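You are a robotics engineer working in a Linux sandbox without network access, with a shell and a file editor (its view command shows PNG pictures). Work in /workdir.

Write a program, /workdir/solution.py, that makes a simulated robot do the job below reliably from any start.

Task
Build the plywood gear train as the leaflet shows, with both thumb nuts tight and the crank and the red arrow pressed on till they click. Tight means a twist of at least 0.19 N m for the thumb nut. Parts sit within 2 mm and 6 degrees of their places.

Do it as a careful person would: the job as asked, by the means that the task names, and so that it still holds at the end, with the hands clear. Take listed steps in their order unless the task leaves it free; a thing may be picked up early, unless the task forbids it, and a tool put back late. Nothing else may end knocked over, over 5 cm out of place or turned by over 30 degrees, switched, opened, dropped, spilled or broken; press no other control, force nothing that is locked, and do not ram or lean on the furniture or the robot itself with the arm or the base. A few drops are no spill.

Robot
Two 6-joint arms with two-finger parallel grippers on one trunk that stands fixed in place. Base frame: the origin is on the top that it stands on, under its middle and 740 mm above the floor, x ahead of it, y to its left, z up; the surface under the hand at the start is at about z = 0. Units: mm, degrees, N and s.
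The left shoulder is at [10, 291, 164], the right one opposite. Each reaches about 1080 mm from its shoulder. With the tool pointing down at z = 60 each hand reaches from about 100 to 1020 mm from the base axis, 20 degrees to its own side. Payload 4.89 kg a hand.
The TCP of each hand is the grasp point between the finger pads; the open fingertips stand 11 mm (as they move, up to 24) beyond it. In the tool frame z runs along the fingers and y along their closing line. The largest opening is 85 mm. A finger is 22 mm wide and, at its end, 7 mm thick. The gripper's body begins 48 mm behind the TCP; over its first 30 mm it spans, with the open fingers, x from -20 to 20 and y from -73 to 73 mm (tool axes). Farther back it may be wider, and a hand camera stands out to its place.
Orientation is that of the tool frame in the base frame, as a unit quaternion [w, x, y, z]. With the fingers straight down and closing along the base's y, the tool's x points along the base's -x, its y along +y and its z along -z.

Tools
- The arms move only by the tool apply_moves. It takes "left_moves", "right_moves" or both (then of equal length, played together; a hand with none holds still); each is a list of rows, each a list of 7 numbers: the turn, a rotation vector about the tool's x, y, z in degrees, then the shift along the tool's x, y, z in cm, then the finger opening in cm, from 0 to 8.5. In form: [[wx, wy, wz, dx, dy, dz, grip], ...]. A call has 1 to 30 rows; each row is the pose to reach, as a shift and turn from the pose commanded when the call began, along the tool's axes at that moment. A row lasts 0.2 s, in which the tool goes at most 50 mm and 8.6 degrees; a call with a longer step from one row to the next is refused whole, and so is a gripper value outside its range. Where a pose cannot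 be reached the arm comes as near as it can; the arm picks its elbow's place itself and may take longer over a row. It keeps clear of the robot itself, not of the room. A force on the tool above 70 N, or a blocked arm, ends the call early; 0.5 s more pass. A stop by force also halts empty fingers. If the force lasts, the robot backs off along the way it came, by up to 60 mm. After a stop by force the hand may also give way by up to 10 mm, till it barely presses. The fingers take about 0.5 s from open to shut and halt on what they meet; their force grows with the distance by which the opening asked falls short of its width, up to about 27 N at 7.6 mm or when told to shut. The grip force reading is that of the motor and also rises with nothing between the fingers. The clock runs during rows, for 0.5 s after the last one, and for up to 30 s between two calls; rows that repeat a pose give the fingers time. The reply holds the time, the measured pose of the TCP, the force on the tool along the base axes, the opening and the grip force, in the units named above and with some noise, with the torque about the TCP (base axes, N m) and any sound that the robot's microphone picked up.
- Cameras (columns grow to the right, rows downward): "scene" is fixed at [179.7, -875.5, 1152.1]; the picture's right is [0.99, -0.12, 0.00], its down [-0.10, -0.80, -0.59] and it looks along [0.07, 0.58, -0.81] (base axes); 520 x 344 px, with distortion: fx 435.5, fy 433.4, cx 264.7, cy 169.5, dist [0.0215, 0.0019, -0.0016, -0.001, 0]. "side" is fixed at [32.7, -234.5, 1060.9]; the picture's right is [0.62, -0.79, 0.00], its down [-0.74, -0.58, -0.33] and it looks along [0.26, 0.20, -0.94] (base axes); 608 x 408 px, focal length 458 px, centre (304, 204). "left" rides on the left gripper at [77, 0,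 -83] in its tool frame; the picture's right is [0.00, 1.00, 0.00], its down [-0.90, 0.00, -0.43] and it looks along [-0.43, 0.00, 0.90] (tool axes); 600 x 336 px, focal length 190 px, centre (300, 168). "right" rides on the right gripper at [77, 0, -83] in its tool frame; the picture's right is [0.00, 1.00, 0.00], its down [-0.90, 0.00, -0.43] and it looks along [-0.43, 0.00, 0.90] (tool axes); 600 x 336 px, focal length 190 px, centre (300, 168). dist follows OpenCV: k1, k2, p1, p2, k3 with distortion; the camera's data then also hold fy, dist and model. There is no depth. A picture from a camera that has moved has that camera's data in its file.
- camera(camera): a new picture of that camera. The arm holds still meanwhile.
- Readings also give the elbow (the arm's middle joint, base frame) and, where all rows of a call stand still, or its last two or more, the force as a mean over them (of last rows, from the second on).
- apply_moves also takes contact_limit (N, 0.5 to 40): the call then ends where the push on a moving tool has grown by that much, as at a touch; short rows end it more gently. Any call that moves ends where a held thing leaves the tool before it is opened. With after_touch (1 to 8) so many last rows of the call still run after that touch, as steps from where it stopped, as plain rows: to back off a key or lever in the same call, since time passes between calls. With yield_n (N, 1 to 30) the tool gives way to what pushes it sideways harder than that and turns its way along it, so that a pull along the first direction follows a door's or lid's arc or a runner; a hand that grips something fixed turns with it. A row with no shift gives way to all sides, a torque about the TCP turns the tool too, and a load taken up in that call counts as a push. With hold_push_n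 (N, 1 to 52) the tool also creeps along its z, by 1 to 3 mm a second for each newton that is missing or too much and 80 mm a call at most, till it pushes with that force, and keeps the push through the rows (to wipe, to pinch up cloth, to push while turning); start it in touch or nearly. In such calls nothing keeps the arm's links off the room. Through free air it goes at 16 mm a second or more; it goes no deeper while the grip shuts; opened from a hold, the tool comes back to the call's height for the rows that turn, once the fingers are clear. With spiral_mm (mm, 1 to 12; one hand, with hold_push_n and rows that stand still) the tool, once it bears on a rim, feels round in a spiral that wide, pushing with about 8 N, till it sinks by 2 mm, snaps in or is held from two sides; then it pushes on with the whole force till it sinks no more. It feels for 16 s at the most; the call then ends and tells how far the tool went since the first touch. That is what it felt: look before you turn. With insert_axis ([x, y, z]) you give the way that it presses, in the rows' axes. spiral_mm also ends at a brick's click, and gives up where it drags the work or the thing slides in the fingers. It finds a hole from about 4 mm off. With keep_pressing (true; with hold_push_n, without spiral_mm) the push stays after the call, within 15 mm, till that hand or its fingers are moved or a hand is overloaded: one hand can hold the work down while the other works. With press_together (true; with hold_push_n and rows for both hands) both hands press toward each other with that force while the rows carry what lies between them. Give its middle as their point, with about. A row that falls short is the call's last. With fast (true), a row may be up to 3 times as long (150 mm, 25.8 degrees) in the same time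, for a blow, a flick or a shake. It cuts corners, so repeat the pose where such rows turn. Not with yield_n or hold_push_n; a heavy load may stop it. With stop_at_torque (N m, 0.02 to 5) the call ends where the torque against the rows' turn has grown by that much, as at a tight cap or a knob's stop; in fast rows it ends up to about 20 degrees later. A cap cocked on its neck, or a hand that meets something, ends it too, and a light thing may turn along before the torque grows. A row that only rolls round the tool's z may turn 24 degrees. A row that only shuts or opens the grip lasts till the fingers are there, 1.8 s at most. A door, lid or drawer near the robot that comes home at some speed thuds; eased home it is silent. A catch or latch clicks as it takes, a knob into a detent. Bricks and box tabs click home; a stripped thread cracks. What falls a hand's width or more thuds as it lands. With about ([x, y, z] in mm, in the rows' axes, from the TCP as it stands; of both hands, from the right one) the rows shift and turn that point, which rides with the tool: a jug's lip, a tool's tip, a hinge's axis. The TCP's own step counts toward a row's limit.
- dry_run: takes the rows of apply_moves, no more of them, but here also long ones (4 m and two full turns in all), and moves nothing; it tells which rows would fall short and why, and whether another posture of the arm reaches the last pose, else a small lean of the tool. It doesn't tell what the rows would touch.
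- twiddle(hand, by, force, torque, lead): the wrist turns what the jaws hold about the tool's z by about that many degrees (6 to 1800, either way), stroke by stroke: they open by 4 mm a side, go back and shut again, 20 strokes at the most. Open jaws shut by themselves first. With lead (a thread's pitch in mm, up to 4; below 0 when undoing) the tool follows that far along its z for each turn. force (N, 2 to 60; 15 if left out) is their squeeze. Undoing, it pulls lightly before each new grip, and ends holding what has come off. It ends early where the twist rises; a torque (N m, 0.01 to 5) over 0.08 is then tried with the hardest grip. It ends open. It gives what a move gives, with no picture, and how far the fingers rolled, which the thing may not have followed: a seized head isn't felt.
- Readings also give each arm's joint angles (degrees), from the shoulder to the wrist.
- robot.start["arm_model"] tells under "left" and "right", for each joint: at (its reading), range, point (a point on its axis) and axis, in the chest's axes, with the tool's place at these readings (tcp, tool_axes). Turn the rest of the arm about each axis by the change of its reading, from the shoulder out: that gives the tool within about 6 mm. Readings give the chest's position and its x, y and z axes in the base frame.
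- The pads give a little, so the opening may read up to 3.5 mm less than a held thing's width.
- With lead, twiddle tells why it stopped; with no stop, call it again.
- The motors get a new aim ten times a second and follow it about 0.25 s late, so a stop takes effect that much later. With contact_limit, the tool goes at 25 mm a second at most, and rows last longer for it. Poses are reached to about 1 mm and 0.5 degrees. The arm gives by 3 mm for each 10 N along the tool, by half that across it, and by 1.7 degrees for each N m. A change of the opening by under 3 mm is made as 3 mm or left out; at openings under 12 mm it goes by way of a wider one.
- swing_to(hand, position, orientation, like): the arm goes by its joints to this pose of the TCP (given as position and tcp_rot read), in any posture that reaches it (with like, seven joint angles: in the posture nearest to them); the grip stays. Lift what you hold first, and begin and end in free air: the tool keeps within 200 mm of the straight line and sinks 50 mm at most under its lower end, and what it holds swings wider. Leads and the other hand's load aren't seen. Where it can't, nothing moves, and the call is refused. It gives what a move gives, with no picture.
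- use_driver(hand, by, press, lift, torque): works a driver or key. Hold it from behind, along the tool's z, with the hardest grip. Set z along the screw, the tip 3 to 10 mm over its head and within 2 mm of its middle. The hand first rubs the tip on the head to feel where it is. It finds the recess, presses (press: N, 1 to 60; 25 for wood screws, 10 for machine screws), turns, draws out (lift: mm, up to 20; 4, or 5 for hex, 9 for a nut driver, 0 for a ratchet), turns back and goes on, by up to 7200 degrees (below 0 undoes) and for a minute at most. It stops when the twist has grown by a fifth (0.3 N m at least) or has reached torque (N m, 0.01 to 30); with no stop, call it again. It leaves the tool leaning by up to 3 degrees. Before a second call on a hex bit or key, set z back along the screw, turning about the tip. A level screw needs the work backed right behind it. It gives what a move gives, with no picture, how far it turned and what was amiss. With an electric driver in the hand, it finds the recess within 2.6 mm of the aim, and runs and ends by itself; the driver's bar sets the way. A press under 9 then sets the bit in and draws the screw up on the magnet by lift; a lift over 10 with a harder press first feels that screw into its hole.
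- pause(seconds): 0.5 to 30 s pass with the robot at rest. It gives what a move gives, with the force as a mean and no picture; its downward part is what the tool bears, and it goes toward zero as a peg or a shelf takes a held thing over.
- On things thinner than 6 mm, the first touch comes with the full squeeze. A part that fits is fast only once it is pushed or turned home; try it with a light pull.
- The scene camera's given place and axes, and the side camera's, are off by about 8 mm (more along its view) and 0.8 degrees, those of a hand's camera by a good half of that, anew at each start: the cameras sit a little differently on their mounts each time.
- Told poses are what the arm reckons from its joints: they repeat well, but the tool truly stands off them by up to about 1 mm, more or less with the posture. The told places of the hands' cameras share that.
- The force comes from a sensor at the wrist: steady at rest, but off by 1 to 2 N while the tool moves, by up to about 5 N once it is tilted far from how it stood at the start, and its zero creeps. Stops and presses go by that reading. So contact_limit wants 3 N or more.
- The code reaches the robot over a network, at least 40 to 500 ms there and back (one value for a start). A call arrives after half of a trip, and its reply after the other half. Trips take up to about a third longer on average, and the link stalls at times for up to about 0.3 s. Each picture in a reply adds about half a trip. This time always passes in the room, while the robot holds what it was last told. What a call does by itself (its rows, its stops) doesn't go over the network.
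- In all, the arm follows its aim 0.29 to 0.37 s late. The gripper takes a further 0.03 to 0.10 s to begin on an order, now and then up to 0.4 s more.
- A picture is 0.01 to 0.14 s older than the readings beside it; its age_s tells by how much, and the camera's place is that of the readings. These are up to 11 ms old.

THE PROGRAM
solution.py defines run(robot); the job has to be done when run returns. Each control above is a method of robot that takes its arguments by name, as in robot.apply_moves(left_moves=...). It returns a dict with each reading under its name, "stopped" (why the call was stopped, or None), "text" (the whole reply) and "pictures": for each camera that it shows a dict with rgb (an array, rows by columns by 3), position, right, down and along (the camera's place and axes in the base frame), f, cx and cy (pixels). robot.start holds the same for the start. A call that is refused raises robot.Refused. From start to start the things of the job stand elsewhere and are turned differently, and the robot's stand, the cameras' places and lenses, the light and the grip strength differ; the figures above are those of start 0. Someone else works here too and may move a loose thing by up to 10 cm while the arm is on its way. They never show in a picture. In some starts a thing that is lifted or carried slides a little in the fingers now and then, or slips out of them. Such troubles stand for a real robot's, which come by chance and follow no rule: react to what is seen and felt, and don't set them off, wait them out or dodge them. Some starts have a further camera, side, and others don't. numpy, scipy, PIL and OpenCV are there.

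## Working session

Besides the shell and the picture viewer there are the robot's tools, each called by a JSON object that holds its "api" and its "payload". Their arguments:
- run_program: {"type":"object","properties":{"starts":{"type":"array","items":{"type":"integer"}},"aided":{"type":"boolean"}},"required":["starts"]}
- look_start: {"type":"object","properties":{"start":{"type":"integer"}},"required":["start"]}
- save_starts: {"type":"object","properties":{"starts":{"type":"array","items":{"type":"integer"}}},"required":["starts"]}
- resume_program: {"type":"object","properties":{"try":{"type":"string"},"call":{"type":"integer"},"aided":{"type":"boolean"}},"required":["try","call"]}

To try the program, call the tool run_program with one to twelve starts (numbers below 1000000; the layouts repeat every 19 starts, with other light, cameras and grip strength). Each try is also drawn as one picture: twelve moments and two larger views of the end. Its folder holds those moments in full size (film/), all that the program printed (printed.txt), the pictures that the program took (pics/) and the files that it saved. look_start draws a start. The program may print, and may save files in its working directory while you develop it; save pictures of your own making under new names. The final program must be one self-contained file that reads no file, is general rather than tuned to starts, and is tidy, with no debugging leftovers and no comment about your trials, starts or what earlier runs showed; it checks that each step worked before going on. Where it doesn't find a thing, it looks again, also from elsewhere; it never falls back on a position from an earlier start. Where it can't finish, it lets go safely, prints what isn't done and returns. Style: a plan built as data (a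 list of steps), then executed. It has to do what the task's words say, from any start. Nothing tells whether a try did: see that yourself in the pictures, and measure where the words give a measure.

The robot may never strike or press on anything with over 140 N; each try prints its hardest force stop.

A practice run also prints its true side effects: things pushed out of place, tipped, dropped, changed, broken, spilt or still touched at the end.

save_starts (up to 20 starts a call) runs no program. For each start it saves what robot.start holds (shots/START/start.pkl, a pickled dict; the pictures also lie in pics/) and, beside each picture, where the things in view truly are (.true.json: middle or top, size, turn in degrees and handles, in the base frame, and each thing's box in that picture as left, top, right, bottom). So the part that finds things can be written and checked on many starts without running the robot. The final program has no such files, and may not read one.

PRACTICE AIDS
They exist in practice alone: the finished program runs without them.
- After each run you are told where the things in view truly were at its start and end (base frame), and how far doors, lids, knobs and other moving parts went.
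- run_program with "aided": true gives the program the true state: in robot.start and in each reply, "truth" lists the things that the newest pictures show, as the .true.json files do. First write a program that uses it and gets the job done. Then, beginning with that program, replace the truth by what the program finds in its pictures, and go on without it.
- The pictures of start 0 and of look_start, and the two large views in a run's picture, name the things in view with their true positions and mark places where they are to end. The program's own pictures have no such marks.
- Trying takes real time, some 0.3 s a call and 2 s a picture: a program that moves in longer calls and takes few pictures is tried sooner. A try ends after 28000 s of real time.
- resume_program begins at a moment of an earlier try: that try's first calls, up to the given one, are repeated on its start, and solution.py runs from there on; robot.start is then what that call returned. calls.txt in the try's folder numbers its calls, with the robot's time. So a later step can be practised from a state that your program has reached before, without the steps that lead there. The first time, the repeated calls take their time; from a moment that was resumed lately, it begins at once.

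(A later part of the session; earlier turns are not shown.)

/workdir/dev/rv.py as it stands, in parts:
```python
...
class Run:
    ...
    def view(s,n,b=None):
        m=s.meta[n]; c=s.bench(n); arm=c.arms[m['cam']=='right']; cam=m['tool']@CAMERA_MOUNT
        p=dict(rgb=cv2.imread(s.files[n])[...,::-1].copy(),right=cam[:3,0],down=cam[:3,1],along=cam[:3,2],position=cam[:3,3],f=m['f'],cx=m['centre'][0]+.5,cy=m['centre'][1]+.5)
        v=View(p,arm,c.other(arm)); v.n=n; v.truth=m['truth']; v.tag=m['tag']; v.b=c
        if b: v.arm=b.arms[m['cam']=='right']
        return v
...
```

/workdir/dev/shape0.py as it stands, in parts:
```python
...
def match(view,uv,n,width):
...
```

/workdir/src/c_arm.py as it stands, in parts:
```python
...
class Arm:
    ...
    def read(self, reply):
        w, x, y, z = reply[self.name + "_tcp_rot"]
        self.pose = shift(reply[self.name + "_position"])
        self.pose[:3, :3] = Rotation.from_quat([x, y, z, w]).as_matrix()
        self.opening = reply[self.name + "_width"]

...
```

```bash
cd /workdir; cat /tmp/w1_all.txt | grep -v "^ok" | cut -c1-260; grep -c "^ok" /tmp/w1_all.txt; cat dev/log.sh; awk '/=== step 5/,/#360 /' runs/031_start203/log.txt | cut -c1-260 | grep -v "^  #[0-9]* [0-9]*s  [lr][0-9]*  p" | head -150
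```

```text
short spacer 90 23; tall spacer 90 45; drive pinion 101 51; double gear 180 28; output gear 118 31; pillar sleeve 90 54; thumb nut 90 11; thumb nut 90 7; thumb nut 180 14; arrow 90 8; arrow 90 5; arrow 90 5; arrow 90 2; arrow 180 15; 
FAIL 101 short spacer t90 at [262. 102.  10.]: STUCK 3s
FAIL 99 pillar sleeve t90 at [382.   8.   9.]: STUCK 10s
FAIL 96 thumb nut t180 at [278.  64.  26.]: STUCK 6s
FAIL 99 thumb nut t180 at [305. 237.  26.]: (w25 l0/0 t180 h0>180) (w25 l60/30 t90 h3>90) (w25 l20/56 t15 h3>0) 271s
FAIL 101 arrow t90 at [ 303. -151.   29.]: STUCK 3s
FAIL 96 arrow t180 at [ 312. -277.   22.]: STUCK 6s
FAIL 99 arrow t180 at [282.  -4.   6.]: STUCK 5s
77
#!/bin/sh
# log.sh run [from-pattern] : the log without plain moves
sed -n "/${2:-^wall\|^===}/,\$p" /workdir/runs/$1/log.txt | grep -v '^  #.* w[0-9.]* $' | grep -v '^  File\|^    [a-z~^]\|^ *[~^]*$' | sed 's/; the commanded pose now lies on the row.s line, as far along as the tool got//; s/the force on the tool changed by as much as was asked/TOUCH/; s/; the commanded pose is now the measured one//' | cut -c1-${3:-420}
=== step 5 the output gear on the fourth axle call 199 clock 368.5
 spot 202 0.66 output gear c[209.82 215.33  25.25] yaw -157.9 tilt 0.0 ~err[-0.2  0.3  0.2] yaw -138 tilt 0
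 round 4 output gear c[209.78 215.06  25.25] yaw -137.9 tilt 0.0 ~err[-0.2  0.1  0.3] yaw -138 tilt 0
   sups walk_round [0.5] [0.28, 0.4, 0.28, 0.26, 0.27, 0.27, 0.28, 0.27, 0.26]
 move left direct lean 0/0 worth 2.31 width 14 open 30 daring 0 goal [320.07  31.56  39.79] tilt 0
  #217 dry_run every row is in reach
  #218 401s  l29 contact=6.0 p[210.  215.2  39. ]  w30.4 
   felt False miss [ 0.2  0.2 -0.1] 
   sups seize [0.48, 0.5] 
TROUBLE #221 the output gear slipped out of the fingers
the output gear on the fourth axle: the output gear slipped out of the fingers
 spot 224 0.65 output gear c[216.22 195.56  25.25] yaw -100.1 tilt 0.0 ~err[0.2 0.6 0.2] yaw -120 tilt 0
 round 4 output gear c[216.29 195.65  25.25] yaw 59.8 tilt 0.0 ~err[0.3 0.7 0.2] yaw -120 tilt 0
   sups walk_round [0.52] [0.26, 0.24, 0.23, 0.26, 0.25, 0.25, 0.23, 0.25, 0.34]
 move left direct lean 0/0 worth 2.31 width 14 open 30 daring 0 goal [320.07  31.56  39.79] tilt 0
  #238 dry_run every row is in reach
  #239 434s  l29 contact=6.0 p[216.6 195.1  38.8]  w30.0 
   felt False miss [ 0.3 -0.5 -0.3] 
   sups seize [0.47, 0.5] 
 load 244 sup 0.21 d [3.4 0.  1.6] [-1.1 -1.1  1.3] output gear c[319.81  28.28 131.52] yaw -91.6 tilt 1.5 ~err[-0.2 -2.7 -2.5] yaw 98 tilt 0
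 base sup [0.58, 0.58, 0.58, 0.38, 0.27] d [-0.18  0.1 ] 0.14 err[-0.1  0.6  0. ] yaw -90 tilt 0
  #245 449s  l15 contact=4 p[319.5  35.8 105.8]  w14.1 
   felt False miss [-0.3  0.2 -0.1] h 65.5
 load 247 sup 0.21 d [0.1 0.1 0. ] [-0.  -0.1 -0.1] output gear c[319.61  31.8   90.69] yaw -90.1 tilt 0.1 ~err[-0.4 -3.2 -2.3] yaw 99 tilt 2
 base sup [0.54, 0.54, 0.54, 0.35, 0.33] d [0.1  0.12] -0.09 err[ 0.   0.7 -0. ] yaw -90 tilt 0
  #248 452s  l10 contact=8.0 p[319.6  35.5  97.9] F[ 0.5 -0.2  1.8] T[-0.02  0.06  0.02] w14.1 stopped in row 5 (left hand): the force on the tool changed by as much as was asked; the commanded pose now lies on the row's line, as far along as the tool got
   felt True miss [-0.3 -0.3 23.7] h 57.6
  #249 459s  l3 hold_pu=8 spiral_=4 insert_=[-0.02  0.02  1.  ] p[319.6  31.7  81.8] F[0.5 0.3 1.8] T[ 0.   -0.01  0.01] w13.7 the left tool went since the first touch: [0.1, -3.7, -16.1] | stopped in row 3 (left hand): it sank and bears again, or is held from
  #250 461s  l4 contact=8.0 p[319.6  31.7  81.8] F[0.1 0.2 1.6] T[ 0.01 -0.02  0.02] w13.7 stopped in row 4 (left hand): the force on the tool changed by as much as was asked; the commanded pose now lies on the row's line, as far along as the tool got
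   felt True miss [ 0.  -0.   7.7] h 41.5
  #251 462s  l1 contact=6.0 p[319.7  31.7  81.8]  w13.7 
   felt False miss [ 0.1  0.  -0.3] h 41.5
 base sup [0.55, 0.55, 0.55, 0.36, 0.32] d [ 0.01 -0.24] -0.06 err[ 0.   0.4 -0. ] yaw -90 tilt 0
 onpin 254 1.4 output gear c[319.81  31.54  66.49] yaw -94.1 tilt 0.0 ~err[-0.2  1.5 -3.5] yaw 103 tilt 3
   sups find_on_pin [0.29, 0.2, 0.25, 0.21, 0.22, 0.14] 
 done None local [-0.01 -0.2   1.44] spin -4.1 output gear c[319.81  31.54  66.49] yaw -94.1 tilt 0.0 ~err[-0.2  1.5 -3.5] yaw 103 tilt 3
=== step 6 the pillar sleeve on the first post call 255 clock 465.8
 spot 259 1.02 pillar sleeve c[ 307.98 -145.55   34.  ] yaw 102.5 tilt 0.0 ~err[-1.   0.4 -0. ] yaw -87 tilt 0
 move right direct lean 0/0 worth 2.29 width 18 open 34 daring 0 goal [320.07 207.33  20.  ] tilt 0
  #264 dry_run every row is in reach
  #265 487s  r29 contact=6.0 p[ 307.8 -145.3   51.3]  w33.6 
   felt False miss [-0.3  0.4  0.2] 
   sups seize [0.73, 0.72] 
 load 270 sup 0.42 d [-1.5  0.1 -0.1] [ 0.   0.3 -0. ] pillar sleeve c[319.43 208.81 127.16] yaw 120.0 tilt 0.1 ~err[-0.6  1.8 -2.8] yaw -68 tilt 0
 base sup [0.59, 0.59, 0.59, 0.38, 0.6] d [-0.71 -0.34] -0.03 err[-0.7  0.1 -0. ] yaw -90 tilt 0
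  #271 496s  r10 contact=4 p[319.6 205.7 117.2]  w16.3 
   felt False miss [0.1 0.  1. ] h 82.0
 load 273 sup 0.46 d [-0. -0. -0.] [ 0.   0.1 -0. ] pillar sleeve c[319.57 206.94 100.  ] yaw 120.0 tilt 0.1 ~err[-0.4  1.9 -3. ] yaw -68 tilt 0
 base sup [0.6, 0.6, 0.6, 0.42, 0.6] d [-0.08 -0.25] 0.01 err[-0.8 -0.2 -0. ] yaw -90 tilt 0
  #274 500s  r22 contact=8.0 p[319.7 205.  106.2] F[0.1 0.7 2.4] T[0. 0. 0.] w16.3 stopped in row 8 (right hand): the force on the tool changed by as much as was asked; the commanded pose now lies on the row's line, as far along as the tool got
   felt True miss [ 0.3 -0.4 57. ] h 71.0
  #275 508s  r3 hold_pu=8 spiral_=4 insert_=[ 0.01 -0.    1.  ] p[319.4 207.2  52.2] F[-0.1  0.   2. ] T[-0.07  0.02 -0.02] w16.3 the right tool went since the first touch: [-0.5, 2.4, -53.9] | stopped in row 3 (right hand): it sank and bears again, or is held
  #276 509s  r2 contact=8.0 p[319.5 207.5  52.2]  w16.3 
   felt False miss [0.1 0.3 3. ] h 17.0
 base sup [0.51, 0.51, 0.51, 0.36, 0.33] d [0.38 0.16] 0.05 err[-0.4  0.  -0. ] yaw -90 tilt 0
 onpin 279 -0.1 pillar sleeve c[319.62 206.96  37.89] yaw 119.9 tilt 0.0 ~err[-0.4 -0.  -0.1] yaw -68 tilt 0
   sups find_on_pin [0.51, 0.36, 0.37, 0.3, 0.28, 0.26, 0.24, 0.17, 0.15] 
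 done None local [-0.05 -0.01 -0.11] spin -0.1 pillar sleeve c[319.62 206.96  37.89] yaw 119.9 tilt 0.0 ~err[-0.4 -0.  -0.1] yaw -68 tilt 0
=== step 7 the pillar sleeve on the second post call 280 clock 513.2
 spot 283 0.99 pillar sleeve c[ 249.73 -189.54   34.  ] yaw -160.7 tilt 0.0 ~err[-0.3 -0.5 -0. ] yaw 131 tilt 0
 move right direct lean 0/0 worth 2.29 width 18 open 34 daring 0 goal [319.64 -16.89  20.  ] tilt 0
  #288 dry_run every row is in reach
  #289 530s  r29 contact=6.0 p[ 249.9 -189.1   51.7]  w33.6 
   felt False miss [0.3 0.2 0.6] 
   sups seize [0.73, 0.71] 
 load 294 sup 0.43 d [-0.1 -0.1  0. ] [-0.  -0.3 -0. ] pillar sleeve c[319.05 -16.33 125.87] yaw -75.0 tilt 0.3 ~err[ 0.  -0.3 -0.1] yaw -143 tilt 0
 base sup [0.62, 0.62, 0.62, 0.62, 0.39] d [ 0.31 -0.01] -0.10 err[-0.1 -0.  -0. ] yaw -90 tilt 0
  #295 539s  r9 contact=4 p[318.9 -16.6 116.5]  w17.7 
   felt False miss [-0.7  0.1 -0.2] h 80.8
 load 297 sup 0.42 d [ 0.  -0.1  0. ] [-0.  -0.1 -0. ] pillar sleeve c[319.19 -16.74  98.76] yaw -75.0 tilt 0.4 ~err[ 0.2  0.3 -0.2] yaw -143 tilt 0
 base sup [0.63, 0.63, 0.63, 0.52, 0.55] d [-0.2   0.02] 0.07 err[-0.3  0.   0. ] yaw -90 tilt 0
  #298 546s  r22 contact=8.0 p[319.6 -16.7  55.6] F[-0.7  0.2  2. ] T[ 0.03 -0.08 -0.01] w17.7 stopped in row 22 (right hand): the force on the tool changed by as much as was asked; the commanded pose now lies on the row's line, as far along as the tool got
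   felt True miss [ 0.1 -0.1  5.9] h 19.9
 base sup [0.55, 0.55, 0.4, 0.2, 0.25] d [-0.17  0.06] 0.01 err[-0.4  0.1  0. ] yaw -90 tilt 0
 onpin 301 -0.4 pillar sleeve c[319.66 -16.83  37.64] yaw -74.9 tilt 0.1 ~err[-0.3  0.2 -0.4] yaw -144 tilt 0
   sups find_on_pin [0.52, 0.52, 0.36, 0.33, 0.36, 0.32, 0.26, 0.21, 0.18] 
 done None local [ 0.01  0.11 -0.36] spin 0.1 pillar sleeve c[319.66 -16.83  37.64] yaw -74.9 tilt 0.1 ~err[-0.3  0.2 -0.4] yaw -144 tilt 0
=== step 8 the bridge plate on the sleeves call 302 clock 550.0
 spot 305 1.13 bridge plate c[ 371.29 -193.73   28.  ] yaw -86.6 tilt 180.0 ~err[-0.7  0.3  0. ] yaw -87 tilt 0
 move right direct lean 0/0 worth 2.26 width 22 open 38 daring 0 goal [319.58  95.08  62.  ] tilt 180
  #310 dry_run every row is in reach
  #311 564s  r29 contact=6.0 p[ 371.8 -194.    45.9]  w38.4 
   felt False miss [0.7 0.  0. ] 
   sups seize [0.76, 0.75] 
 load 316 sup 0.59 d [-0.2  0.  -0.1] [0.  0.1 0.1] bridge plate c[318.99  94.96 111.05] yaw -90.1 tilt 179.9 ~err[-1.  -0.   0.1] yaw -90 tilt 0
 base sup [0.61, 0.61, 0.62, 0.55, 0.6] d [-0.12  0.51] -0.03 err[-0.5  0.6 -0. ] yaw -90 tilt 0
  #317 573s  r4 contact=4 p[319.2  95.7 118.5]  w22.0 
   felt False miss [-0.3  0.4 -0.1] h 97.7
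 load 319 sup 0.59 d [ 0.1 -0.  -0. ] [ 0. -0.  0.] bridge plate c[319.21  95.9  100.79] yaw -90.1 tilt 179.8 ~err[-0.8 -0.1 -0.2] yaw -90 tilt 0
 base sup [0.6, 0.6, 0.6, 0.52, 0.59] d [0.13 0.  ] 0.03 err[-0.4  0.6 -0. ] yaw -90 tilt 0
  #320 577s  r15 contact=8.0 p[319.8  94.3  98.4] F[-0.6 -1.   2. ] T[-0.17 -0.12  0.  ] w22.0 stopped in row 9 (right hand): the force on the tool changed by as much as was asked; the commanded pose now lies on the row's line, as far along as the tool got
   felt True miss [ 0.2 -1.1 27.6] h 77.6
  #321 589s  r3 hold_pu=8 spiral_=4 insert_=[-0.01  0.    1.  ] p[319.6  95.1  92.5] F[-1.   0.2  2.6] T[-0.21 -0.22 -0.06] w22.0 the right tool went since the first touch: [-0.2, 0.3, -5.7] | stopped in row 3 (right hand): it sank and bears again, or is held 
  #322 590s  r8 contact=8.0 p[319.7  95.1  92.5] F[-0.9  0.9  1.5] T[-0.17 -0.16 -0.04] w22.0 stopped in row 4 (right hand): the force on the tool changed by as much as was asked; the commanded pose now lies on the row's line, as far along as the tool got
   felt True miss [ 0.1  0.  21.7] h 71.7
  #323 596s  r3 hold_pu=8 spiral_=4 insert_=[-0.03  0.01  1.  ] p[320.   94.9  92.5] F[-1.   0.6  1.2] T[ 0.1  -0.05 -0.03] w22.0 the right tool went since the first touch: [0.3, -0.2, 0.0] | stopped in row 3 (right hand): it sank and bears again, or is held f
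  #324 597s  r8 contact=8.0 p[320.   94.9  92.5] F[-0.8  0.5  0.9] T[ 0.02 -0.04 -0.03] w22.0 stopped in row 4 (right hand): the force on the tool changed by as much as was asked; the commanded pose now lies on the row's line, as far along as the tool got
   felt True miss [ 0.   0.  21.7] h 71.7
  #325 602s  r3 hold_pu=8 spiral_=4 insert_=[-0.03  0.01  1.  ] p[319.8  94.7  92.4] F[-1.   1.7  2. ] T[ 0.   -0.08 -0.01] w22.0 the right tool went since the first touch: [-0.2, -0.2, -0.1] | stopped in row 3 (right hand): it sank and bears again, or is held
  #326 604s  r8 contact=8.0 p[319.9  94.7  92.5] F[-1.2  0.4  1.6] T[ 0.02 -0.07  0.02] w22.0 stopped in row 4 (right hand): the force on the tool changed by as much as was asked; the commanded pose now lies on the row's line, as far along as the tool got
   felt True miss [ 0.1  0.  21.7] h 71.7
TROUBLE #326 the bridge plate does not go down
the bridge plate on the sleeves: the bridge plate does not go down
 load 330 sup 0.59 d [-0.2 -0.  -1. ] [-0.1  7.1  0.1] bridge plate c[ 371.39 -194.    120.02] yaw -86.6 tilt 172.8 ~err[-0.6 -0.   0. ] yaw -87 tilt 7
  #331 617s  r30 contact=4 p[ 371.4 -196.7   44.1] F[0.5 0.1 2.1] T[ 0.05  0.03 -0.05] w22.0 stopped in row 30 (right hand): the force on the tool changed by as much as was asked; the commanded pose now lies on the row's line, as far along as the tool got
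   felt True miss [ 0.1 -0.2  2.5] h 24.5
 spot 336 1.13 bridge plate c[ 371.17 -194.31   28.  ] yaw -86.6 tilt 180.0 ~err[-0.8  0.7  0. ] yaw -87 tilt 0
 move right direct lean 0/0 worth 2.26 width 22 open 38 daring 0 goal [319.59  95.59  62.  ] tilt 180
  #341 dry_run every row is in reach
  #342 632s  r29 contact=6.0 p[ 371.8 -193.9   46.2]  w38.4 
   felt False miss [0.7 0.4 0.3] 
   sups seize [0.75, 0.76] 
 load 347 sup 0.57 d [-0.1  0.  -0. ] [0.  0.  0.1] bridge plate c[319.05  95.31 110.74] yaw -89.7 tilt 179.7 ~err[-1.   0.3 -0.3] yaw -90 tilt 0
 base sup [0.61, 0.59, 0.61, 0.54, 0.61] d [-0.21  0.  ] 0.11 err[-0.6  2.6 -0. ] yaw -90 tilt 0
  #348 641s  r4 contact=4 p[319.3  95.7 118.2]  w22.0 
   felt False miss [-0.1 -0.2 -0.7] h 97.1
 load 350 sup 0.59 d [ 0. -0. -0.] [ 0. -0. -0.] bridge plate c[319.25  95.3  100.27] yaw -89.7 tilt 179.7 ~err[-0.7  0.3  0.3] yaw -90 tilt 0
 base sup [0.6, 0.59, 0.6, 0.53, 0.59] d [0.23 0.01] 0.00 err[-0.4  2.6 -0. ] yaw -90 tilt 0
  #351 645s  r15 contact=8.0 p[319.8  95.  100.7] F[-0.3  0.7  1.5] T[-0.06 -0.01 -0.01] w22.0 stopped in row 9 (right hand): the force on the tool changed by as much as was asked; the commanded pose now lies on the row's line, as far along as the tool got
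   felt True miss [ 0.2 -0.9 29.7] h 79.7
  #352 660s  r3 hold_pu=8 spiral_=4 insert_=[-0.01  0.01  1.  ] p[314.2  94.   91.6] F[0.1 0.2 2.3] T[-0.03  0.    0.  ] w22.0 the right tool went since the first touch: [-5.6, -1.3, -8.8] | stopped in row 3 (right hand): it sank and bears again, or is held fr
  #353 661s  r8 contact=8.0 p[314.2  94.   91.6] F[-0.6  0.9  2.3] T[-0.12 -0.06  0.01] w22.0 stopped in row 4 (right hand): the force on the tool changed by as much as was asked; the commanded pose now lies on the row's line, as far along as the tool got
   felt True miss [ 0.  -0.  20.6] h 70.6
  #354 667s  r3 hold_pu=8 spiral_=4 insert_=[0.01 0.02 1.  ] p[315.3  93.7  91.6] F[-0.7  0.6  1.9] T[-0.13  0.   -0.02] w22.0 the right tool went since the first touch: [1.0, -0.2, -0.1] | stopped in row 3 (right hand): it sank and bears again, or is held fro
  #355 668s  r8 contact=8.0 p[315.3  93.7  91.7] F[-0.5  0.6  1.9] T[-0.11 -0.01 -0.02] w22.0 stopped in row 4 (right hand): the force on the tool changed by as much as was asked; the commanded pose now lies on the row's line, as far along as the tool got
   felt True miss [ 0.   0.  20.7] h 70.7
  #356 674s  r3 hold_pu=8 spiral_=4 insert_=[0.02 0.02 1.  ] p[314.7  93.5  91.4] F[-0.6  0.4  1.7] T[-0.05 -0.04 -0.04] w22.0 the right tool went since the first touch: [-0.6, -0.4, -0.1] | stopped in row 3 (right hand): it sank and bears again, or is held fr
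  #357 676s  r8 contact=8.0 p[314.9  93.6  91.5] F[-0.7  1.   1.9] T[-0.15 -0.06 -0.04] w22.0 stopped in row 4 (right hand): the force on the tool changed by as much as was asked; the commanded pose now lies on the row's line, as far along as the tool got
   felt True miss [ 0.2  0.1 20.5] h 70.5
TROUBLE #357 the bridge plate does not go down
the bridge plate on the sleeves: the bridge plate does not go down
 load 361 sup 0.61 d [-0.2 -0.  -2.2] [-0.   9.6  0.1] bridge plate c[ 371.65 -194.1   120.25] yaw -86.3 tilt 170.7 ~err[-0.3  0.9  0.2] yaw -86 tilt 9
  #362 688s  r30 contact=4 p[ 372.2 -196.6   43.4] F[0.4 0.1 2.2] T[-0.04  0.04 -0.04] w22.0 stopped in row 30 (right hand): the force on the tool changed by as much as was asked; the commanded pose now lies on the row's line, as far along as the tool got
   felt True miss [0.9 0.3 2.8] h 24.8
 spot 367 1.14 bridge plate c[ 372.13 -194.22   28.  ] yaw -86.4 tilt 180.0 ~err[0.1 0.8 0. ] yaw -86 tilt 0
 move right direct lean 0/0 worth 2.26 width 22 open 38 daring 0 goal [319.61  95.6   62.  ] tilt 180
  #372 dry_run every row is in reach
  #373 704s  r29 contact=6.0 p[ 372.1 -194.4   45.8]  w38.4 
   felt False miss [ 0.   0.1 -0.1] 
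   sups seize [0.76, 0.75] 
 load 378 sup 0.61 d [-0.1  0.  -0. ] [ 0.  -0.1  0.1] bridge plate c[319.6   95.78 111.42] yaw -89.8 tilt 179.8 ~err[-0.4 -0.2 -0.6] yaw -90 tilt 0
 base sup [0.61, 0.61, 0.61, 0.54, 0.54] d [-4.25 -2.79] 1.85 err[-0.6  0.8 -0. ] yaw -88 tilt 0
  #379 713s  r5 contact=4 p[315.5  92.7 118.5]  w22.0 
   felt False miss [ 0.2 -0.2 -0.1] h 97.7
 load 381 sup 0.59 d [ 0.  0. -0.] [ 0. -0. -0.] bridge plate c[315.59  92.65 101.13] yaw -88.3 tilt 179.7 ~err[-0.4 -0.4  0.1] yaw -88 tilt 0
 base sup [0.59, 0.59, 0.59, 0.52, 0.59] d [-0.07  0.01] 0.03 err[-0.7  0.8 -0. ] yaw -88 tilt 0
  #382 717s  r15 contact=8.0 p[315.8  92.6  98.6] F[-0.8  2.2 -0.4] T[-0.12 -0.05 -0.01] w22.0 stopped in row 9 (right hand): the force on the tool changed by as much as was asked; the commanded pose now lies on the row's line, as far along as the tool got
   felt True miss [ 0.5 -0.3 27.8] h 77.8
  #383 730s  r3 hold_pu=8 spiral_=4 insert_=[-0.01  0.    1.  ] p[314.5  91.7  92.4] F[0.3 0.1 1.9] T[ 0.   -0.03 -0.16] w22.0 the right tool went since the first touch: [-1.1, -0.5, -3.9] | stopped in row 3 (right hand): it sank and bears again, or is held fr
  #384 731s  r8 contact=8.0 p[314.8  91.7  92.4] F[0.2 0.4 1.4] T[-0.01  0.01 -0.15] w22.0 stopped in row 4 (right hand): the force on the tool changed by as much as was asked; the commanded pose now lies on the row's line, as far along as the tool got
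```

```bash
cd /workdir && awk '/#384 /,/=== step 9/' runs/031_start203/log.txt | grep -v "^  #" | cut -c1-200 | head -120; cat > dev/x1.py <<'E'
exec(open('/workdir/dev/rv.py').read())
r=Run('031_start203'); ims=[]
for n in (244,247,254):
    v=r.view(n); t=[t for t in v.truth if t['name']=='output gear'][0]; print(n,t)
    ims.append(cv2.resize(v.rgb[...,::-1],None,fx=2,fy=2,interpolation=cv2.INTER_CUBIC)[:, 200:1000])
cv2.imwrite('/tmp/a.png',np.vstack([np.hstack(ims[:2]),np.hstack([ims[2],ims[2]*0])]))
E
python dev/x1.py
```

```text
   felt True miss [ 0.3  0.  21.6] h 71.6
   felt True miss [ 0.1  0.1 21.7] h 71.7
   felt True miss [ 0.1 -0.  21.7] h 71.7
TROUBLE #388 the bridge plate does not go down
the bridge plate on the sleeves: the bridge plate does not go down
 load 392 sup 0.61 d [-0.4 -0.  -1.3] [-0.2  8.3  0.2] bridge plate c[ 372.39 -193.66  118.98] yaw -86.6 tilt 171.7 ~err[-0.6  0.3 -0. ] yaw -87 tilt 8
   felt True miss [0.6 0.3 2.9] h 24.9
 spot 398 1.13 bridge plate c[ 372.93 -194.25   28.  ] yaw -86.2 tilt 180.0 ~err[-0.1  0.7  0. ] yaw -86 tilt 0
 move right direct lean 0/0 worth 2.26 width 22 open 38 daring 0 goal [315.29  92.82  62.  ] tilt 180
   felt False miss [ 0.1 -0.1  0. ] 
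   sups seize [0.76, 0.76] 
 load 409 sup 0.61 d [ 0.2  0.  -0.1] [ 0.  -0.   0.2] bridge plate c[315.68  92.32 111.26] yaw -88.1 tilt 179.9 ~err[-0.3  0.3  0.3] yaw -88 tilt 0
 base sup [0.61, 0.59, 0.6, 0.54, 0.57] d [-1.21 -0.05] 0.53 err[-0.9  2.8 -0. ] yaw -87 tilt 0
   felt False miss [0.1 0.3 0.3] h 98.1
 load 412 sup 0.6 d [ 0.  0. -0.] [ 0. -0.  0.] bridge plate c[314.27  93.08 101.19] yaw -87.6 tilt 179.9 ~err[-0.7  0.1  0.2] yaw -88 tilt 0
 base sup [0.6, 0.61, 0.61, 0.54, 0.6] d [0.08 0.  ] -0.03 err[-0.8  2.8  0. ] yaw -87 tilt 0
   felt True miss [ 0.4 -0.4 34.5] h 84.5
   felt True miss [ 0.5 -0.1 28.8] h 78.8
   felt True miss [ 0.3  0.1 28.4] h 78.4
   felt True miss [ 0.3  0.1 28. ] h 78.0
TROUBLE #419 the bridge plate does not go down
the bridge plate on the sleeves: the bridge plate does not go down
 load 423 sup 0.59 d [-0.1 -0.   3.4] [-0.   9.3  0. ] bridge plate c[ 373.55 -194.42  114.9 ] yaw -86.1 tilt 170.8 ~err[-0.5 -0.4 -0.1] yaw -86 tilt 9
   felt True miss [0.2 0.4 3. ] h 25.0
 spot 429 1.13 bridge plate c[ 373.24 -193.75   28.  ] yaw -86.0 tilt 180.0 ~err[-0.8  0.3  0. ] yaw -86 tilt 0
 move right direct lean 0/0 worth 2.26 width 22 open 38 daring 0 goal [314.16  92.77  62.  ] tilt 180
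   felt False miss [ 0.3  0.  -0.1] 
   sups seize [0.76, 0.76] 
 load 440 sup 0.6 d [ 0.2  0.  -0. ] [0.  0.  0.1] bridge plate c[314.45  92.43 110.55] yaw -87.7 tilt 179.8 ~err[-0.6 -0.6 -0.5] yaw -88 tilt 0
 base sup [0.6, 0.59, 0.6, 0.53, 0.58] d [-0.41 -0.02] 0.35 err[-0.3  4.8 -0. ] yaw -87 tilt 0
   felt False miss [-0.  -0.3 -0.1] h 97.7
 load 443 sup 0.6 d [-0. -0. -0.] [ 0. -0.  0.] bridge plate c[313.85  92.54 100.76] yaw -87.2 tilt 179.8 ~err[-0.2 -0.5 -0.2] yaw -87 tilt 0
 base sup [0.6, 0.59, 0.59, 0.52, 0.59] d [-0.22 -0.01] 0.02 err[-0.5  4.7 -0. ] yaw -87 tilt 0
   felt True miss [ 0.7 -0.2 35.6] h 85.6
   felt True miss [-0.1  0.4 29.2] h 79.2
   felt True miss [ 0.   0.  27.2] h 77.2
   felt True miss [-0.3 -0.1 26.1] h 76.1
TROUBLE #450 the bridge plate does not go down
the bridge plate on the sleeves: the bridge plate does not go down
 load 454 sup 0.58 d [-1.1 -0.1 -1.7] [-0.   9.5 -0. ] bridge plate c[ 369.3  -194.02  120.83] yaw -87.0 tilt 170.3 ~err[-0.7  1.  -0.2] yaw -87 tilt 10
   felt True miss [0.3 0.3 2.9] h 24.9
 spot 461 1.12 bridge plate c[ 373.58 -193.51   28.  ] yaw -86.2 tilt 180.0 ~err[-0.4  0.5  0. ] yaw -86 tilt 0
 move right direct lean 0/0 worth 2.26 width 22 open 38 daring 0 goal [313.53  92.74  62.  ] tilt 180
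   felt False miss [-0.1 -0.3  0. ] 
   sups seize [0.76, 0.73] 
 load 472 sup 0.63 d [0.  0.  0.1] [0.  0.1 0. ] bridge plate c[313.35  92.44 111.44] yaw -87.1 tilt 179.9 ~err[-0.6  0.4  0.4] yaw -87 tilt 0
 base sup [0.14, 0.14, 0.15, 0.14, 0.19] d [0. 0.] 0.00 err[ 4.5 13.7 -0. ] yaw -83 tilt 0
TROUBLE #472 the base is not to be seen in its place
the bridge plate on the sleeves: the base is not to be seen in its place
 load 476 sup 0.57 d [ 0.3 -0.1 -0.1] [ 0.  -0.1  0. ] bridge plate c[ 373.6  -193.97  117.91] yaw -86.0 tilt 179.7 ~err[-0.4  0.  -0.1] yaw -86 tilt 0
   felt True miss [0.3 0.1 3.3] h 25.3
 base sup [0.6, 0.6, 0.45, 0.55, 0.46] d [-0.04 -0.04] 0.03 err[-0.6  0.3  0. ] yaw -83 tilt 0
 spot 497 1.12 bridge plate c[ 373.73 -192.79   28.  ] yaw -86.1 tilt 180.0 ~err[-0.3  0.2  0. ] yaw -86 tilt 0
 move right direct lean 0/0 worth 2.26 width 22 open 38 daring 0 goal [308.42  79.26  62.  ] tilt 180
   felt False miss [-0.2  0.5  0. ] 
   sups seize [0.75, 0.76] 
 load 508 sup 0.6 d [ 0.  0. -0.] [ 0.  -0.   0.2] bridge plate c[308.32  79.05 111.53] yaw -82.6 tilt 179.9 ~err[-0.7  0.1 -0.5] yaw -83 tilt 0
 base sup [0.6, 0.6, 0.6, 0.54, 0.58] d [-0.42 -0.05] -0.02 err[-1.   0.2 -0. ] yaw -83 tilt 0
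   felt False miss [-0.6 -0.3  0.9] h 98.7
 load 511 sup 0.58 d [ 0.1  0.  -0. ] [-0. -0.  0.] bridge plate c[307.43  78.84 101.74] yaw -82.6 tilt 179.9 ~err[-0.6 -0.2 -0.3] yaw -83 tilt 0
 base sup [0.6, 0.6, 0.6, 0.54, 0.61] d [0.04 0.01] 0.01 err[-1.   0.2 -0. ] yaw -83 tilt 0
   felt True miss [ 0.2 -0.5 24. ] h 74.0
   felt True miss [-0.1 -0.  21.1] h 71.1
   felt True miss [ 0.1  0.  21. ] h 71.0
   felt True miss [ 0.  0. 21.] h 71.0
TROUBLE #518 the bridge plate does not go down
the bridge plate on the sleeves: the bridge plate does not go down
 load 522 sup 0.6 d [-1.2 -0.  -2. ] [-0.3  7.9  0.4] bridge plate c[ 373.61 -191.81  119.9 ] yaw -86.2 tilt 172.2 ~err[-0.4  0.2 -0.1] yaw -86 tilt 8
   felt True miss [0.2 0.1 2.7] h 24.7
 spot 528 1.11 bridge plate c[ 373.74 -192.69   28.  ] yaw -86.1 tilt 180.0 ~err[-0.3  0.3  0. ] yaw -86 tilt 0
 move right direct lean 0/0 worth 2.26 width 22 open 38 daring 0 goal [308.04  79.22  62.  ] tilt 180
   felt False miss [ 0.6 -0.5  0.4] 
   sups seize [0.76, 0.76] 
 load 539 sup 0.56 d [-0.1 -0.  -0.1] [ 0.  -0.1 -0.1] bridge plate c[308.31  79.6  110.47] yaw 97.6 tilt 179.8 ~err[-0.7 -0.4 -0.5] yaw 98 tilt 0
 base sup [0.64, 0.53, 0.64, 0.51, 0.49] d [-0.75 -2.45] 2.72 err[-0.7 -0.2 -0. ] yaw -80 tilt 0
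   felt False miss [ 0.4  0.5 -0.3] h 97.5
 load 542 sup 0.55 d [-0. -0. -0.] [ 0. -0. -0.] bridge plate c[307.72  77.06 100.41] yaw 99.7 tilt 179.8 ~err[-0.3  0.1  0.4] yaw 100 tilt 0
 base sup [0.63, 0.63, 0.63, 0.63, 0.47] d [0.03 0.02] 0.02 err[-0.7 -0.2 -0. ] yaw -80 tilt 0
   felt True miss [0.3 0.  5.7] h 55.7
 base sup [0.58, 0.58, 0.58, 0.48, 0.46] d [0.08 0.08] 0.01 err[-0.6 -0.1  0. ] yaw -80 tilt 0
 onpin 546 0.1 bridge plate c[307.6   76.91  59.06] yaw 100.1 tilt 179.9 ~err[-0.4 -0.1  0.1] yaw 100 tilt 0
   sups find_on_pin [0.74, 0.74, 0.75, 0.69, 0.33, 0.26, 0.13, 0.14, 0.11] 
 done None local [-0.01  0.21  0.06] spin 0.0 bridge plate c[307.6   76.91  59.06] yaw 100.1 tilt 179.9 ~err[-0.4 -0.1  0.1] yaw 100 tilt 0
=== step 9 the thumb nut tight on the first post call 547 clock 1098.5
244 {'name': 'output gear', 'centre': [320.0, 31.0, 134.0], 'size': [59.0, 59.0, 51.0], 'yaw': 98.0, 'tilt': 0, 'foot_top_z': [109.0, 160.0]}
247 {'name': 'output gear', 'centre': [320.0, 35.0, 93.0], 'size': [59.0, 59.0, 51.0], 'yaw': 99.0, 'tilt': 2, 'foot_top_z': [67.0, 120.0]}
254 {'name': 'output gear', 'centre': [320.0, 30.0, 70.0], 'size': [59.0, 59.0, 51.0], 'yaw': 103.0, 'tilt': 3, 'foot_top_z': [42.0, 97.0]}
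```

View /tmp/a.png

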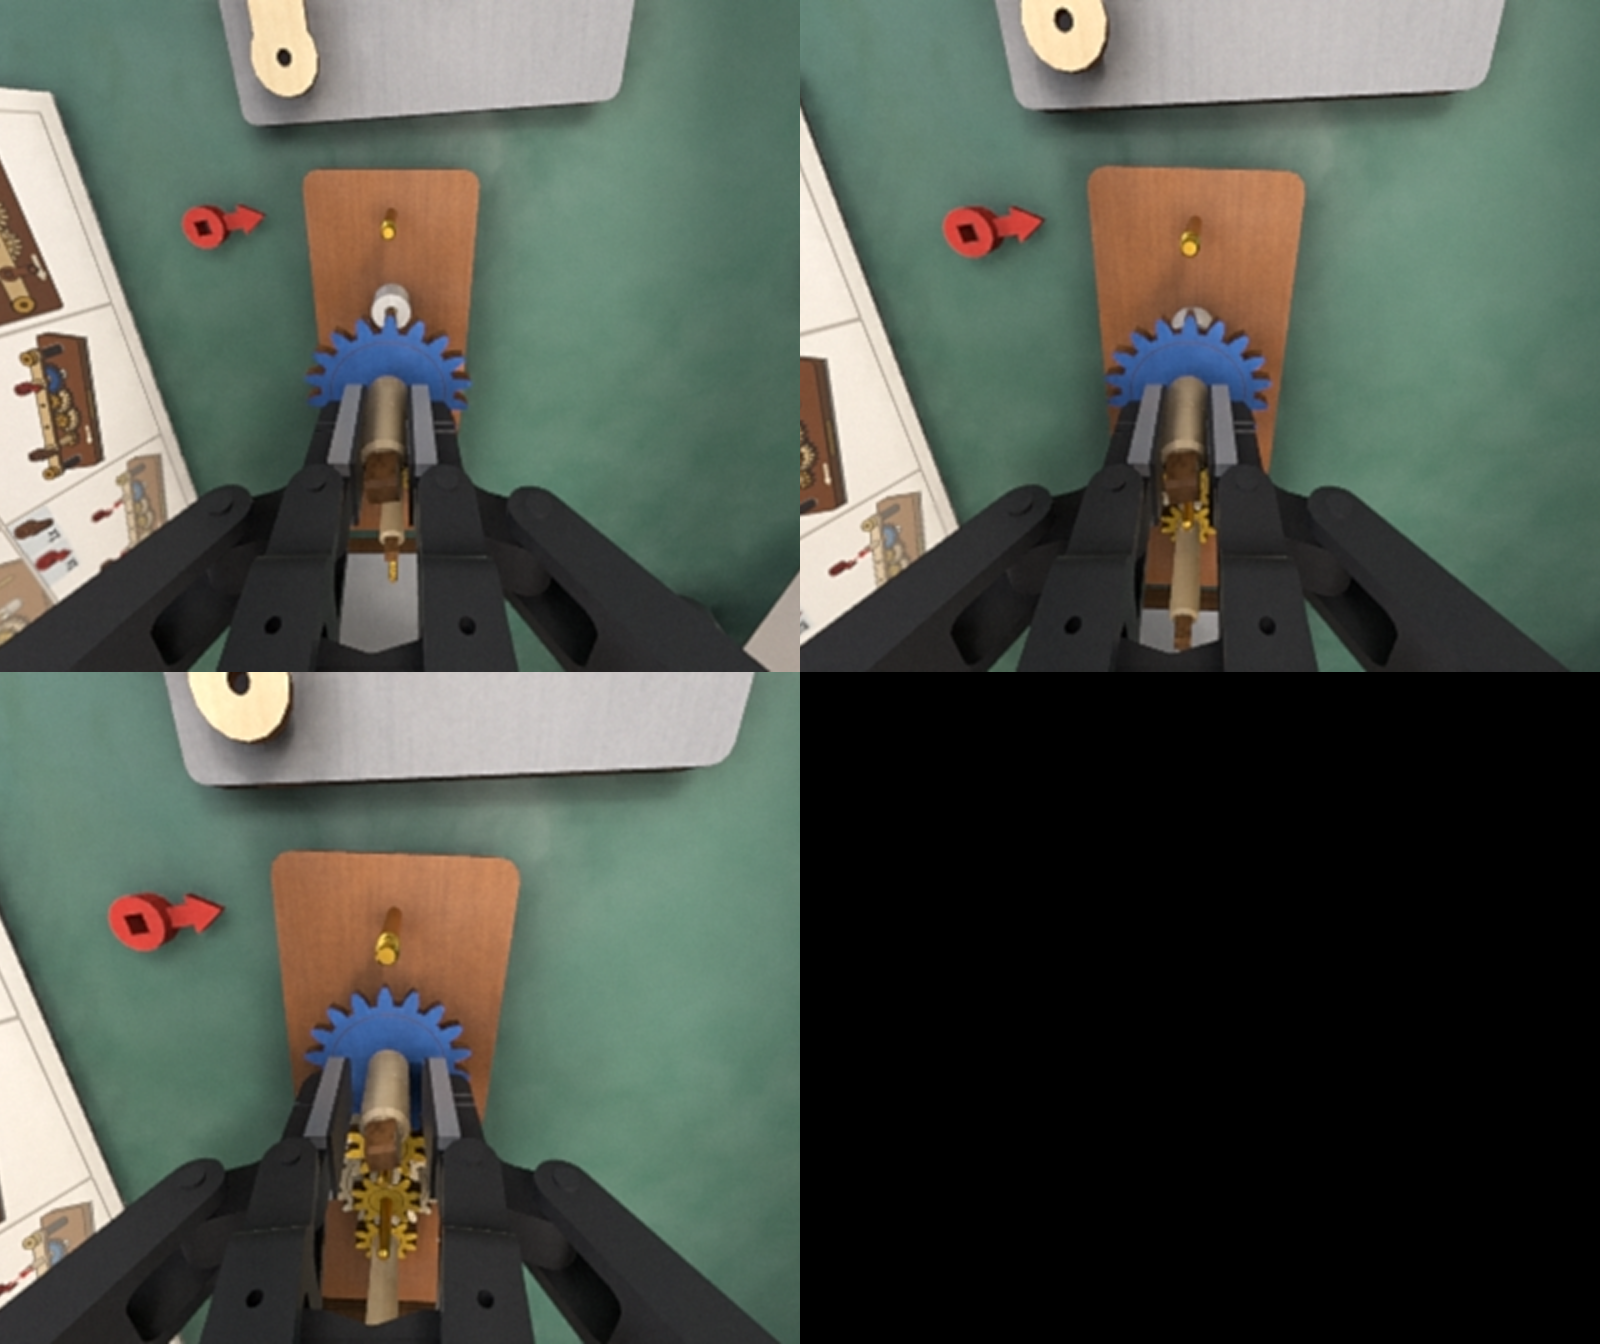

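```bash
cd /workdir && cat > dev/x2.py <<'E'
import glob,re,collections,numpy as np
L=collections.defaultdict(list); P=collections.defaultdict(list)
for f in sorted(glob.glob('runs/02[5-9]_*/log.txt')+glob.glob('runs/03*/log.txt')):
    lines=open(f).read().split('\n'); run=f.split('/')[1]
    for i,l in enumerate(lines):
        m=re.match(r' load (\d+) sup ([\d.]+) d \[(.*?)\] \[(.*?)\] (.*?) c\[.*yaw (\S+) tilt (\S+) ~err\[(.*?)\] yaw (\S+) tilt (\S+)',l)
        if m: L[m[5]].append((float(m[2]),run,int(m[1]),np.array(m[8].split(),float),float(m[6]),float(m[9]),m[3],m[4]))
        m=re.match(r' onpin (\d+) (\S+) (.*?) c\[.*yaw (\S+) tilt (\S+) ~err\[(.*?)\] yaw (\S+) tilt (\S+)',l)
        if m:
            s=re.search(r'\[(.*?)\]',lines[i+1]); 
            if s and s[1]: P[m[3]].append((max(map(float,s[1].split(','))),run,int(m[1]),m[2],np.array(m[6].split(),float),float(m[4]),float(m[7]),m[8]))
np.set_printoptions(precision=2,suppress=True,linewidth=200)
for name,D in(('LOAD',L),('PIN',P)):
    for k,v in D.items():
        v.sort(key=lambda r:r[0]); s=np.array([r[0] for r in v]); print(name,k,len(v),np.percentile(s,[0,2,5,10,25,50,90]))
        for r in v[:4]: print('     ',*r)
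E
python dev/x2.py | cut -c1-200
```

```text
LOAD arrow 96 [0.36 0.37 0.41 0.43 0.47 0.51 0.61]
      0.36 029_start97 457 [-1.   0.  -0.1] 177.1 177.0 0.7 0.4 0.   0.  -0.   0.4
      0.36 030_start145 766 [0.1 0.1 0. ] -148.2 -148.0  0. -0.  0.  0.   0.2 -0. 
      0.37 030_start145 763 [0.3 0.6 0.1] -149.3 -149.0 0.3 0.4 0.1 0.  0.3 0.8
      0.4 027_start106 450 [ 0.1  0.3 -0. ] -163.7 -163.0 -0.1 -0.   0.  -0.   0.1 -0.1
LOAD short spacer 87 [0.33 0.37 0.39 0.43 0.46 0.52 0.62]
      0.33 030_start145 92 [ 0.1 -0.5  0.3] 55.9 47.0 -0.1  0.  -0.   0. -0. -0.
      0.36 028_start102 89 [-0.4  0.6 -0. ] -84.4 88.0 -0.4  0.2  0.  -0.  -0.  -0.1
      0.37 027_start103 92 [-0.7  0.3 -0.4] 134.9 145.0  0.1 -0.  -0.   0. -0.  0.
      0.37 030_start145 89 [ 0.2 -0.5 -0. ] 55.9 47.0  0.9  0.  -0.   0. -0. -0.
LOAD tall spacer 79 [0.38 0.38 0.41 0.42 0.45 0.5  0.61]
      0.38 028_start104 111 [-0.6  0.3  0.3] 91.6 -39.0  0.  0. -0.  0.  -0.2  0. 
      0.38 030_start104 111 [-0.1 -0.6  0.1] -133.5 -35.0  0.3 -0.  -0.  -0.  -0.1 -0. 
      0.38 031_start201 111 [ 0.  -0.3 -0.9] -138.1 158.0 -0.6  0.  -0.  -0.   0.1 -0.1
      0.4 030_start124 126 [0.1 0.  0.4] -71.5 -160.0 -0. -0. -0. -0.  0. -0.
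LOAD drive pinion 84 [0.2  0.35 0.37 0.4  0.45 0.52 0.61]
      0.2 031_start202 150 [ 0.6 -0.4 -0.1] 26.5 9.0 -0.6 -0.2  0.  -0.  -0.4 -0.2
      0.35 027_start101 145 [ 0.4 -0.5 -0.6] -120.8 67.0 -0.6 -0.2  0.  0.  0.  1.3
      0.35 028_start124 319 [ 0.2 -0.2 -0. ] -146.7 33.0 0.4 0.  0.  -0.  -0.4  0.2
      0.37 028_start118 177 [ 0.2  0.5 -0.3] -93.0 -93.0  0.3 -0.3  0.  -0.  -0.3  0.3
LOAD double gear 166 [0.14 0.25 0.47 0.55 0.6  0.65 0.69]
      0.14 028_start124 342 [ 0.1 -0.7  0.2] -144.6 42.0  0.3 -0.3 -0.  -0.  -0.2 -2. 
      0.22 030_start149 254 [-0.1 -0.3 -1. ] 29.1 69.0 -0.7  0.2 -0.  -0.   0.3  1.8
      0.23 027_start111 189 [ 0.7 -0.3  0.4] -15.8 -20.0 1.  0.4 0.8 -0.8 -2.3  1.5
      0.24 030_start132 222 [ 0.3 -3.2  1.8] 90.3 24.0 2.8 0.1 1.9 -0.  -7.1  0.1
LOAD output gear 79 [0.21 0.24 0.44 0.48 0.5  0.53 0.58]
      0.21 031_start203 244 [-0.2 -2.7 -2.5] -91.6 98.0 3.4 0.  1.6 -1.1 -1.1  1.3
      0.21 031_start203 247 [-0.4 -3.2 -2.3] -90.1 99.0 0.1 0.1 0.  -0.  -0.1 -0.1
      0.26 030_start135 279 [ 0.5 -0.6  0.3] 154.3 -29.0  0.9  0.3 -0.  -0.1  0.8  1.9
      0.44 030_start145 249 [ 0.8 -1.  -0.8] -150.5 30.0 -0.6 -0.1 -0.1  0.1  0.1 -3.7
LOAD pillar sleeve 158 [0.24 0.35 0.37 0.38 0.42 0.47 0.57]
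      0.24 031_start211 265 [ 0.4  0.3 -0.5] -4.3 -120.0 -1.3 -0.2  0.  -0.  -0.5 -0. 
      0.27 027_start111 289 [-0.1 -0.3  0. ] 58.4 84.0  0.  -0.1  0.  -0.  0. -0.
      0.35 027_start106 262 [ 0.7  0.7 -0.2] -93.5 -180.0  0.  -0.2  0.  -0.  -0.3 -0. 
      0.35 030_start145 308 [-0.7  0.6 -0.9] -64.2 -30.0 -0.2  0.   0.  -0.  -0.2 -0. 
LOAD bridge plate 110 [0.51 0.53 0.54 0.55 0.58 0.6  0.63]
      0.51 030_start145 360 [-0.3  0.2 -0.6] -154.2 26.0  0.  -0.  -0.1 0. 0. 0.
      0.53 027_start111 308 [-0.2 -0.5 -0.5] -1.7 -2.0 -0.3  0.2 -0.1 -0.   0.2 -0. 
      0.53 028_start107 330 [ 0.7 -0.5 -0.3] -153.7 26.0  0.2  0.1 -0.1  0.  -0.2  0. 
      0.53 030_start145 357 [ 0.3  0.7 -1. ] -154.1 26.0 -0.2  0.1 -0.1  0.  -0.1  0.1
LOAD thumb nut 207 [0.17 0.35 0.38 0.41 0.45 0.5  0.57]
      0.17 028_start124 706 [0.3 0.9 0.4] -150.4 -164.0  0.6 -0.2 -0.   0.  -0.1 -1.3
      0.27 028_start124 680 [ 0.1  0.3 -0.3] -179.4 180.0 0.6 0.1 0.  -0.  -0.4 -0.2
      0.35 030_start146 483 [ 0.3  0.9 -0.1] -30.4 92.0 -0.4  0.1 -0.  0.  0.3 0.4
      0.35 030_start149 529 [ 0.4 -0.3 -2.7] 119.1 -11.0  0.5  0.1 -0.  -0.  -0.2  0. 
LOAD crank 93 [0.25 0.29 0.36 0.38 0.43 0.49 0.58]
      0.25 030_start145 813 [ 0.5 -0.3 -0.7] -168.2 -168.0 0.1 0.5 0.  -0.   0.1  1.9
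      0.26 030_start145 816 [-0.1 -0.5 -1.2] -166.6 -166.0 -0.1 -0.   0.  0.  0.1 0.4
      0.29 030_start149 894 [-1.9 -0.2 -1.1] -54.6 -59.0 1.  0.9 0.   0.  -0.6 -1.1
      0.36 028_start102 578 [-0.8  1.1 -0.7] -52.0 -52.0 -0.2  0.  -0.   0.  -0.1 -2.1
PIN arrow 39 [0.08 0.37 0.46 0.46 0.51 0.53 0.59]
      0.08 028_start108 510 None [ 25.8 -49.1  -0.2] -94.2 -90.0 0
      0.46 028_start102 502 -0.0 [-1.   0.9 -0.2] -95.5 -96.0 0
      0.46 029_start97 465 0.3 [-0.8  0.3  0.1] 178.8 178.0 0
      0.46 030_start124 547 -0.2 [-0.2 -0.5 -0.4] 33.5 33.0 0
PIN short spacer 42 [0.06 0.08 0.1  0.4  0.47 0.51 0.58]
      0.06 030_start124 98 None [ 0.   0.3 -0.9] 123.5 147.0 0
      0.08 027_start105 97 None [ 0.9  0.2 -0.6] -26.4 160.0 0
      0.09 028_start124 99 None [ 143.8 -120.6   11. ] 93.4 126.0 90
      0.36 027_start113 96 0.5 [ 0.8  0.2 -0.2] 36.7 -148.0 0
PIN tall spacer 38 [0.4  0.44 0.47 0.48 0.51 0.57 0.63]
      0.4 027_start96 119 0.2 [ 0.6 -0.  -0. ] -12.1 -103.0 0
      0.46 027_start113 118 -0.4 [ 0.2  0.2 -0.6] 126.9 69.0 0
      0.47 031_start202 120 0.0 [ 0.8  0.  -0.2] -34.0 4.0 0
      0.48 028_start124 178 0.5 [ 0.1 -0.1  0.3] -41.7 -176.0 0
PIN drive pinion 38 [0.35 0.39 0.43 0.46 0.5  0.58 0.63]
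      0.35 031_start202 154 -0.1 [ 0.5 -0.6 -0. ] 25.4 8.0 0
      0.41 030_start124 218 0.0 [ 0.1 -0.1  0.1] -146.2 -146.0 0
      0.43 027_start96 150 -0.0 [ 0.  -0.1  0. ] -87.3 -87.0 0
      0.45 027_start113 151 0.0 [ 0.2 -0.3  0.1] -113.2 67.0 0
PIN double gear 76 [0.42 0.47 0.55 0.58 0.63 0.66 0.7 ]
      0.42 027_start106 210 0.0 [ 0.5  0.6 -0.7] -170.8 -131.0 0
      0.47 028_start102 177 -1.5 [-1.1  0.7 -2.2] 95.5 -85.0 0
      0.48 027_start105 184 -0.1 [ 0.8 -0.2 -0.8] 33.3 73.0 0
      0.53 031_start207 223 -1.2 [-0.3  0.4 -1.9] -98.7 -99.0 0
PIN output gear 37 [0.29 0.36 0.43 0.49 0.53 0.56 0.59]
      0.29 031_start203 254 1.4 [-0.2  1.5 -3.5] -94.1 103.0 3
      0.39 028_start124 432 2.0 [-1.6 -0.6  2. ] 33.7 -146.0 0
      0.44 030_start124 297 0.6 [-0.7 -1.2  0.7] 32.5 -148.0 0
      0.47 030_start145 257 0.2 [ 0.1 -1.1  0.3] -148.7 32.0 0
PIN pillar sleeve 75 [0.33 0.36 0.4  0.45 0.49 0.53 0.63]
      0.33 031_start206 296 -0.4 [-0.9  0.5 -0.4] -106.5 -140.0 0
      0.35 030_start124 373 -0.5 [-0.4  0.4 -0.5] 153.5 59.0 0
      0.37 028_start124 534 -0.5 [-0.6 -0.4 -0.5] 78.8 41.0 0
      0.4 027_start111 293 -0.2 [-0.2 -0.1 -0.2] 57.9 83.0 0
PIN bridge plate 36 [0.52 0.53 0.54 0.6  0.65 0.69 0.73]
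      0.52 030_start149 411 -0.0 [-6.8  0.  -0. ] -1.7 -2.0 0
      0.54 030_start137 434 0.1 [ -0.9 -11.1   0.1] -92.5 -93.0 0
      0.54 030_start145 364 -0.2 [-1.8  0.1 -0.2] -154.1 26.0 0
      0.6 027_start111 315 -0.1 [ 0.4 -0.3 -0.1] -1.8 -2.0 0
PIN thumb nut 224 [0.06 0.29 0.36 0.39 0.43 0.46 0.55]
      0.06 028_start107 388 None [-52.3  36.1   0.1] 105.0 159.0 0
      0.07 028_start107 373 None [-52.3  36.1   0.1] 105.0 159.0 0
      0.14 031_start205 548 None [ 6.3 -0.4  6.3] -156.6 171.0 0
      0.16 030_start137 474 None [-0.1  3.9 -0.3] -137.7 160.0 34
PIN crank 35 [0.23 0.26 0.32 0.34 0.39 0.44 0.52]
      0.23 028_start124 846 None [ -1.    1.5 -76. ] 34.5 35.0 11
      0.28 030_start145 821 0.2 [-0.4 -0.7 -1.2] -154.2 -156.0 4
      0.33 027_start106 506 0.9 [-0.7 -0.6 -0.5] -169.9 -172.0 4
      0.34 031_start207 725 -0.5 [ 0.8 -0.3 -1. ] -97.5 -98.0 0
```

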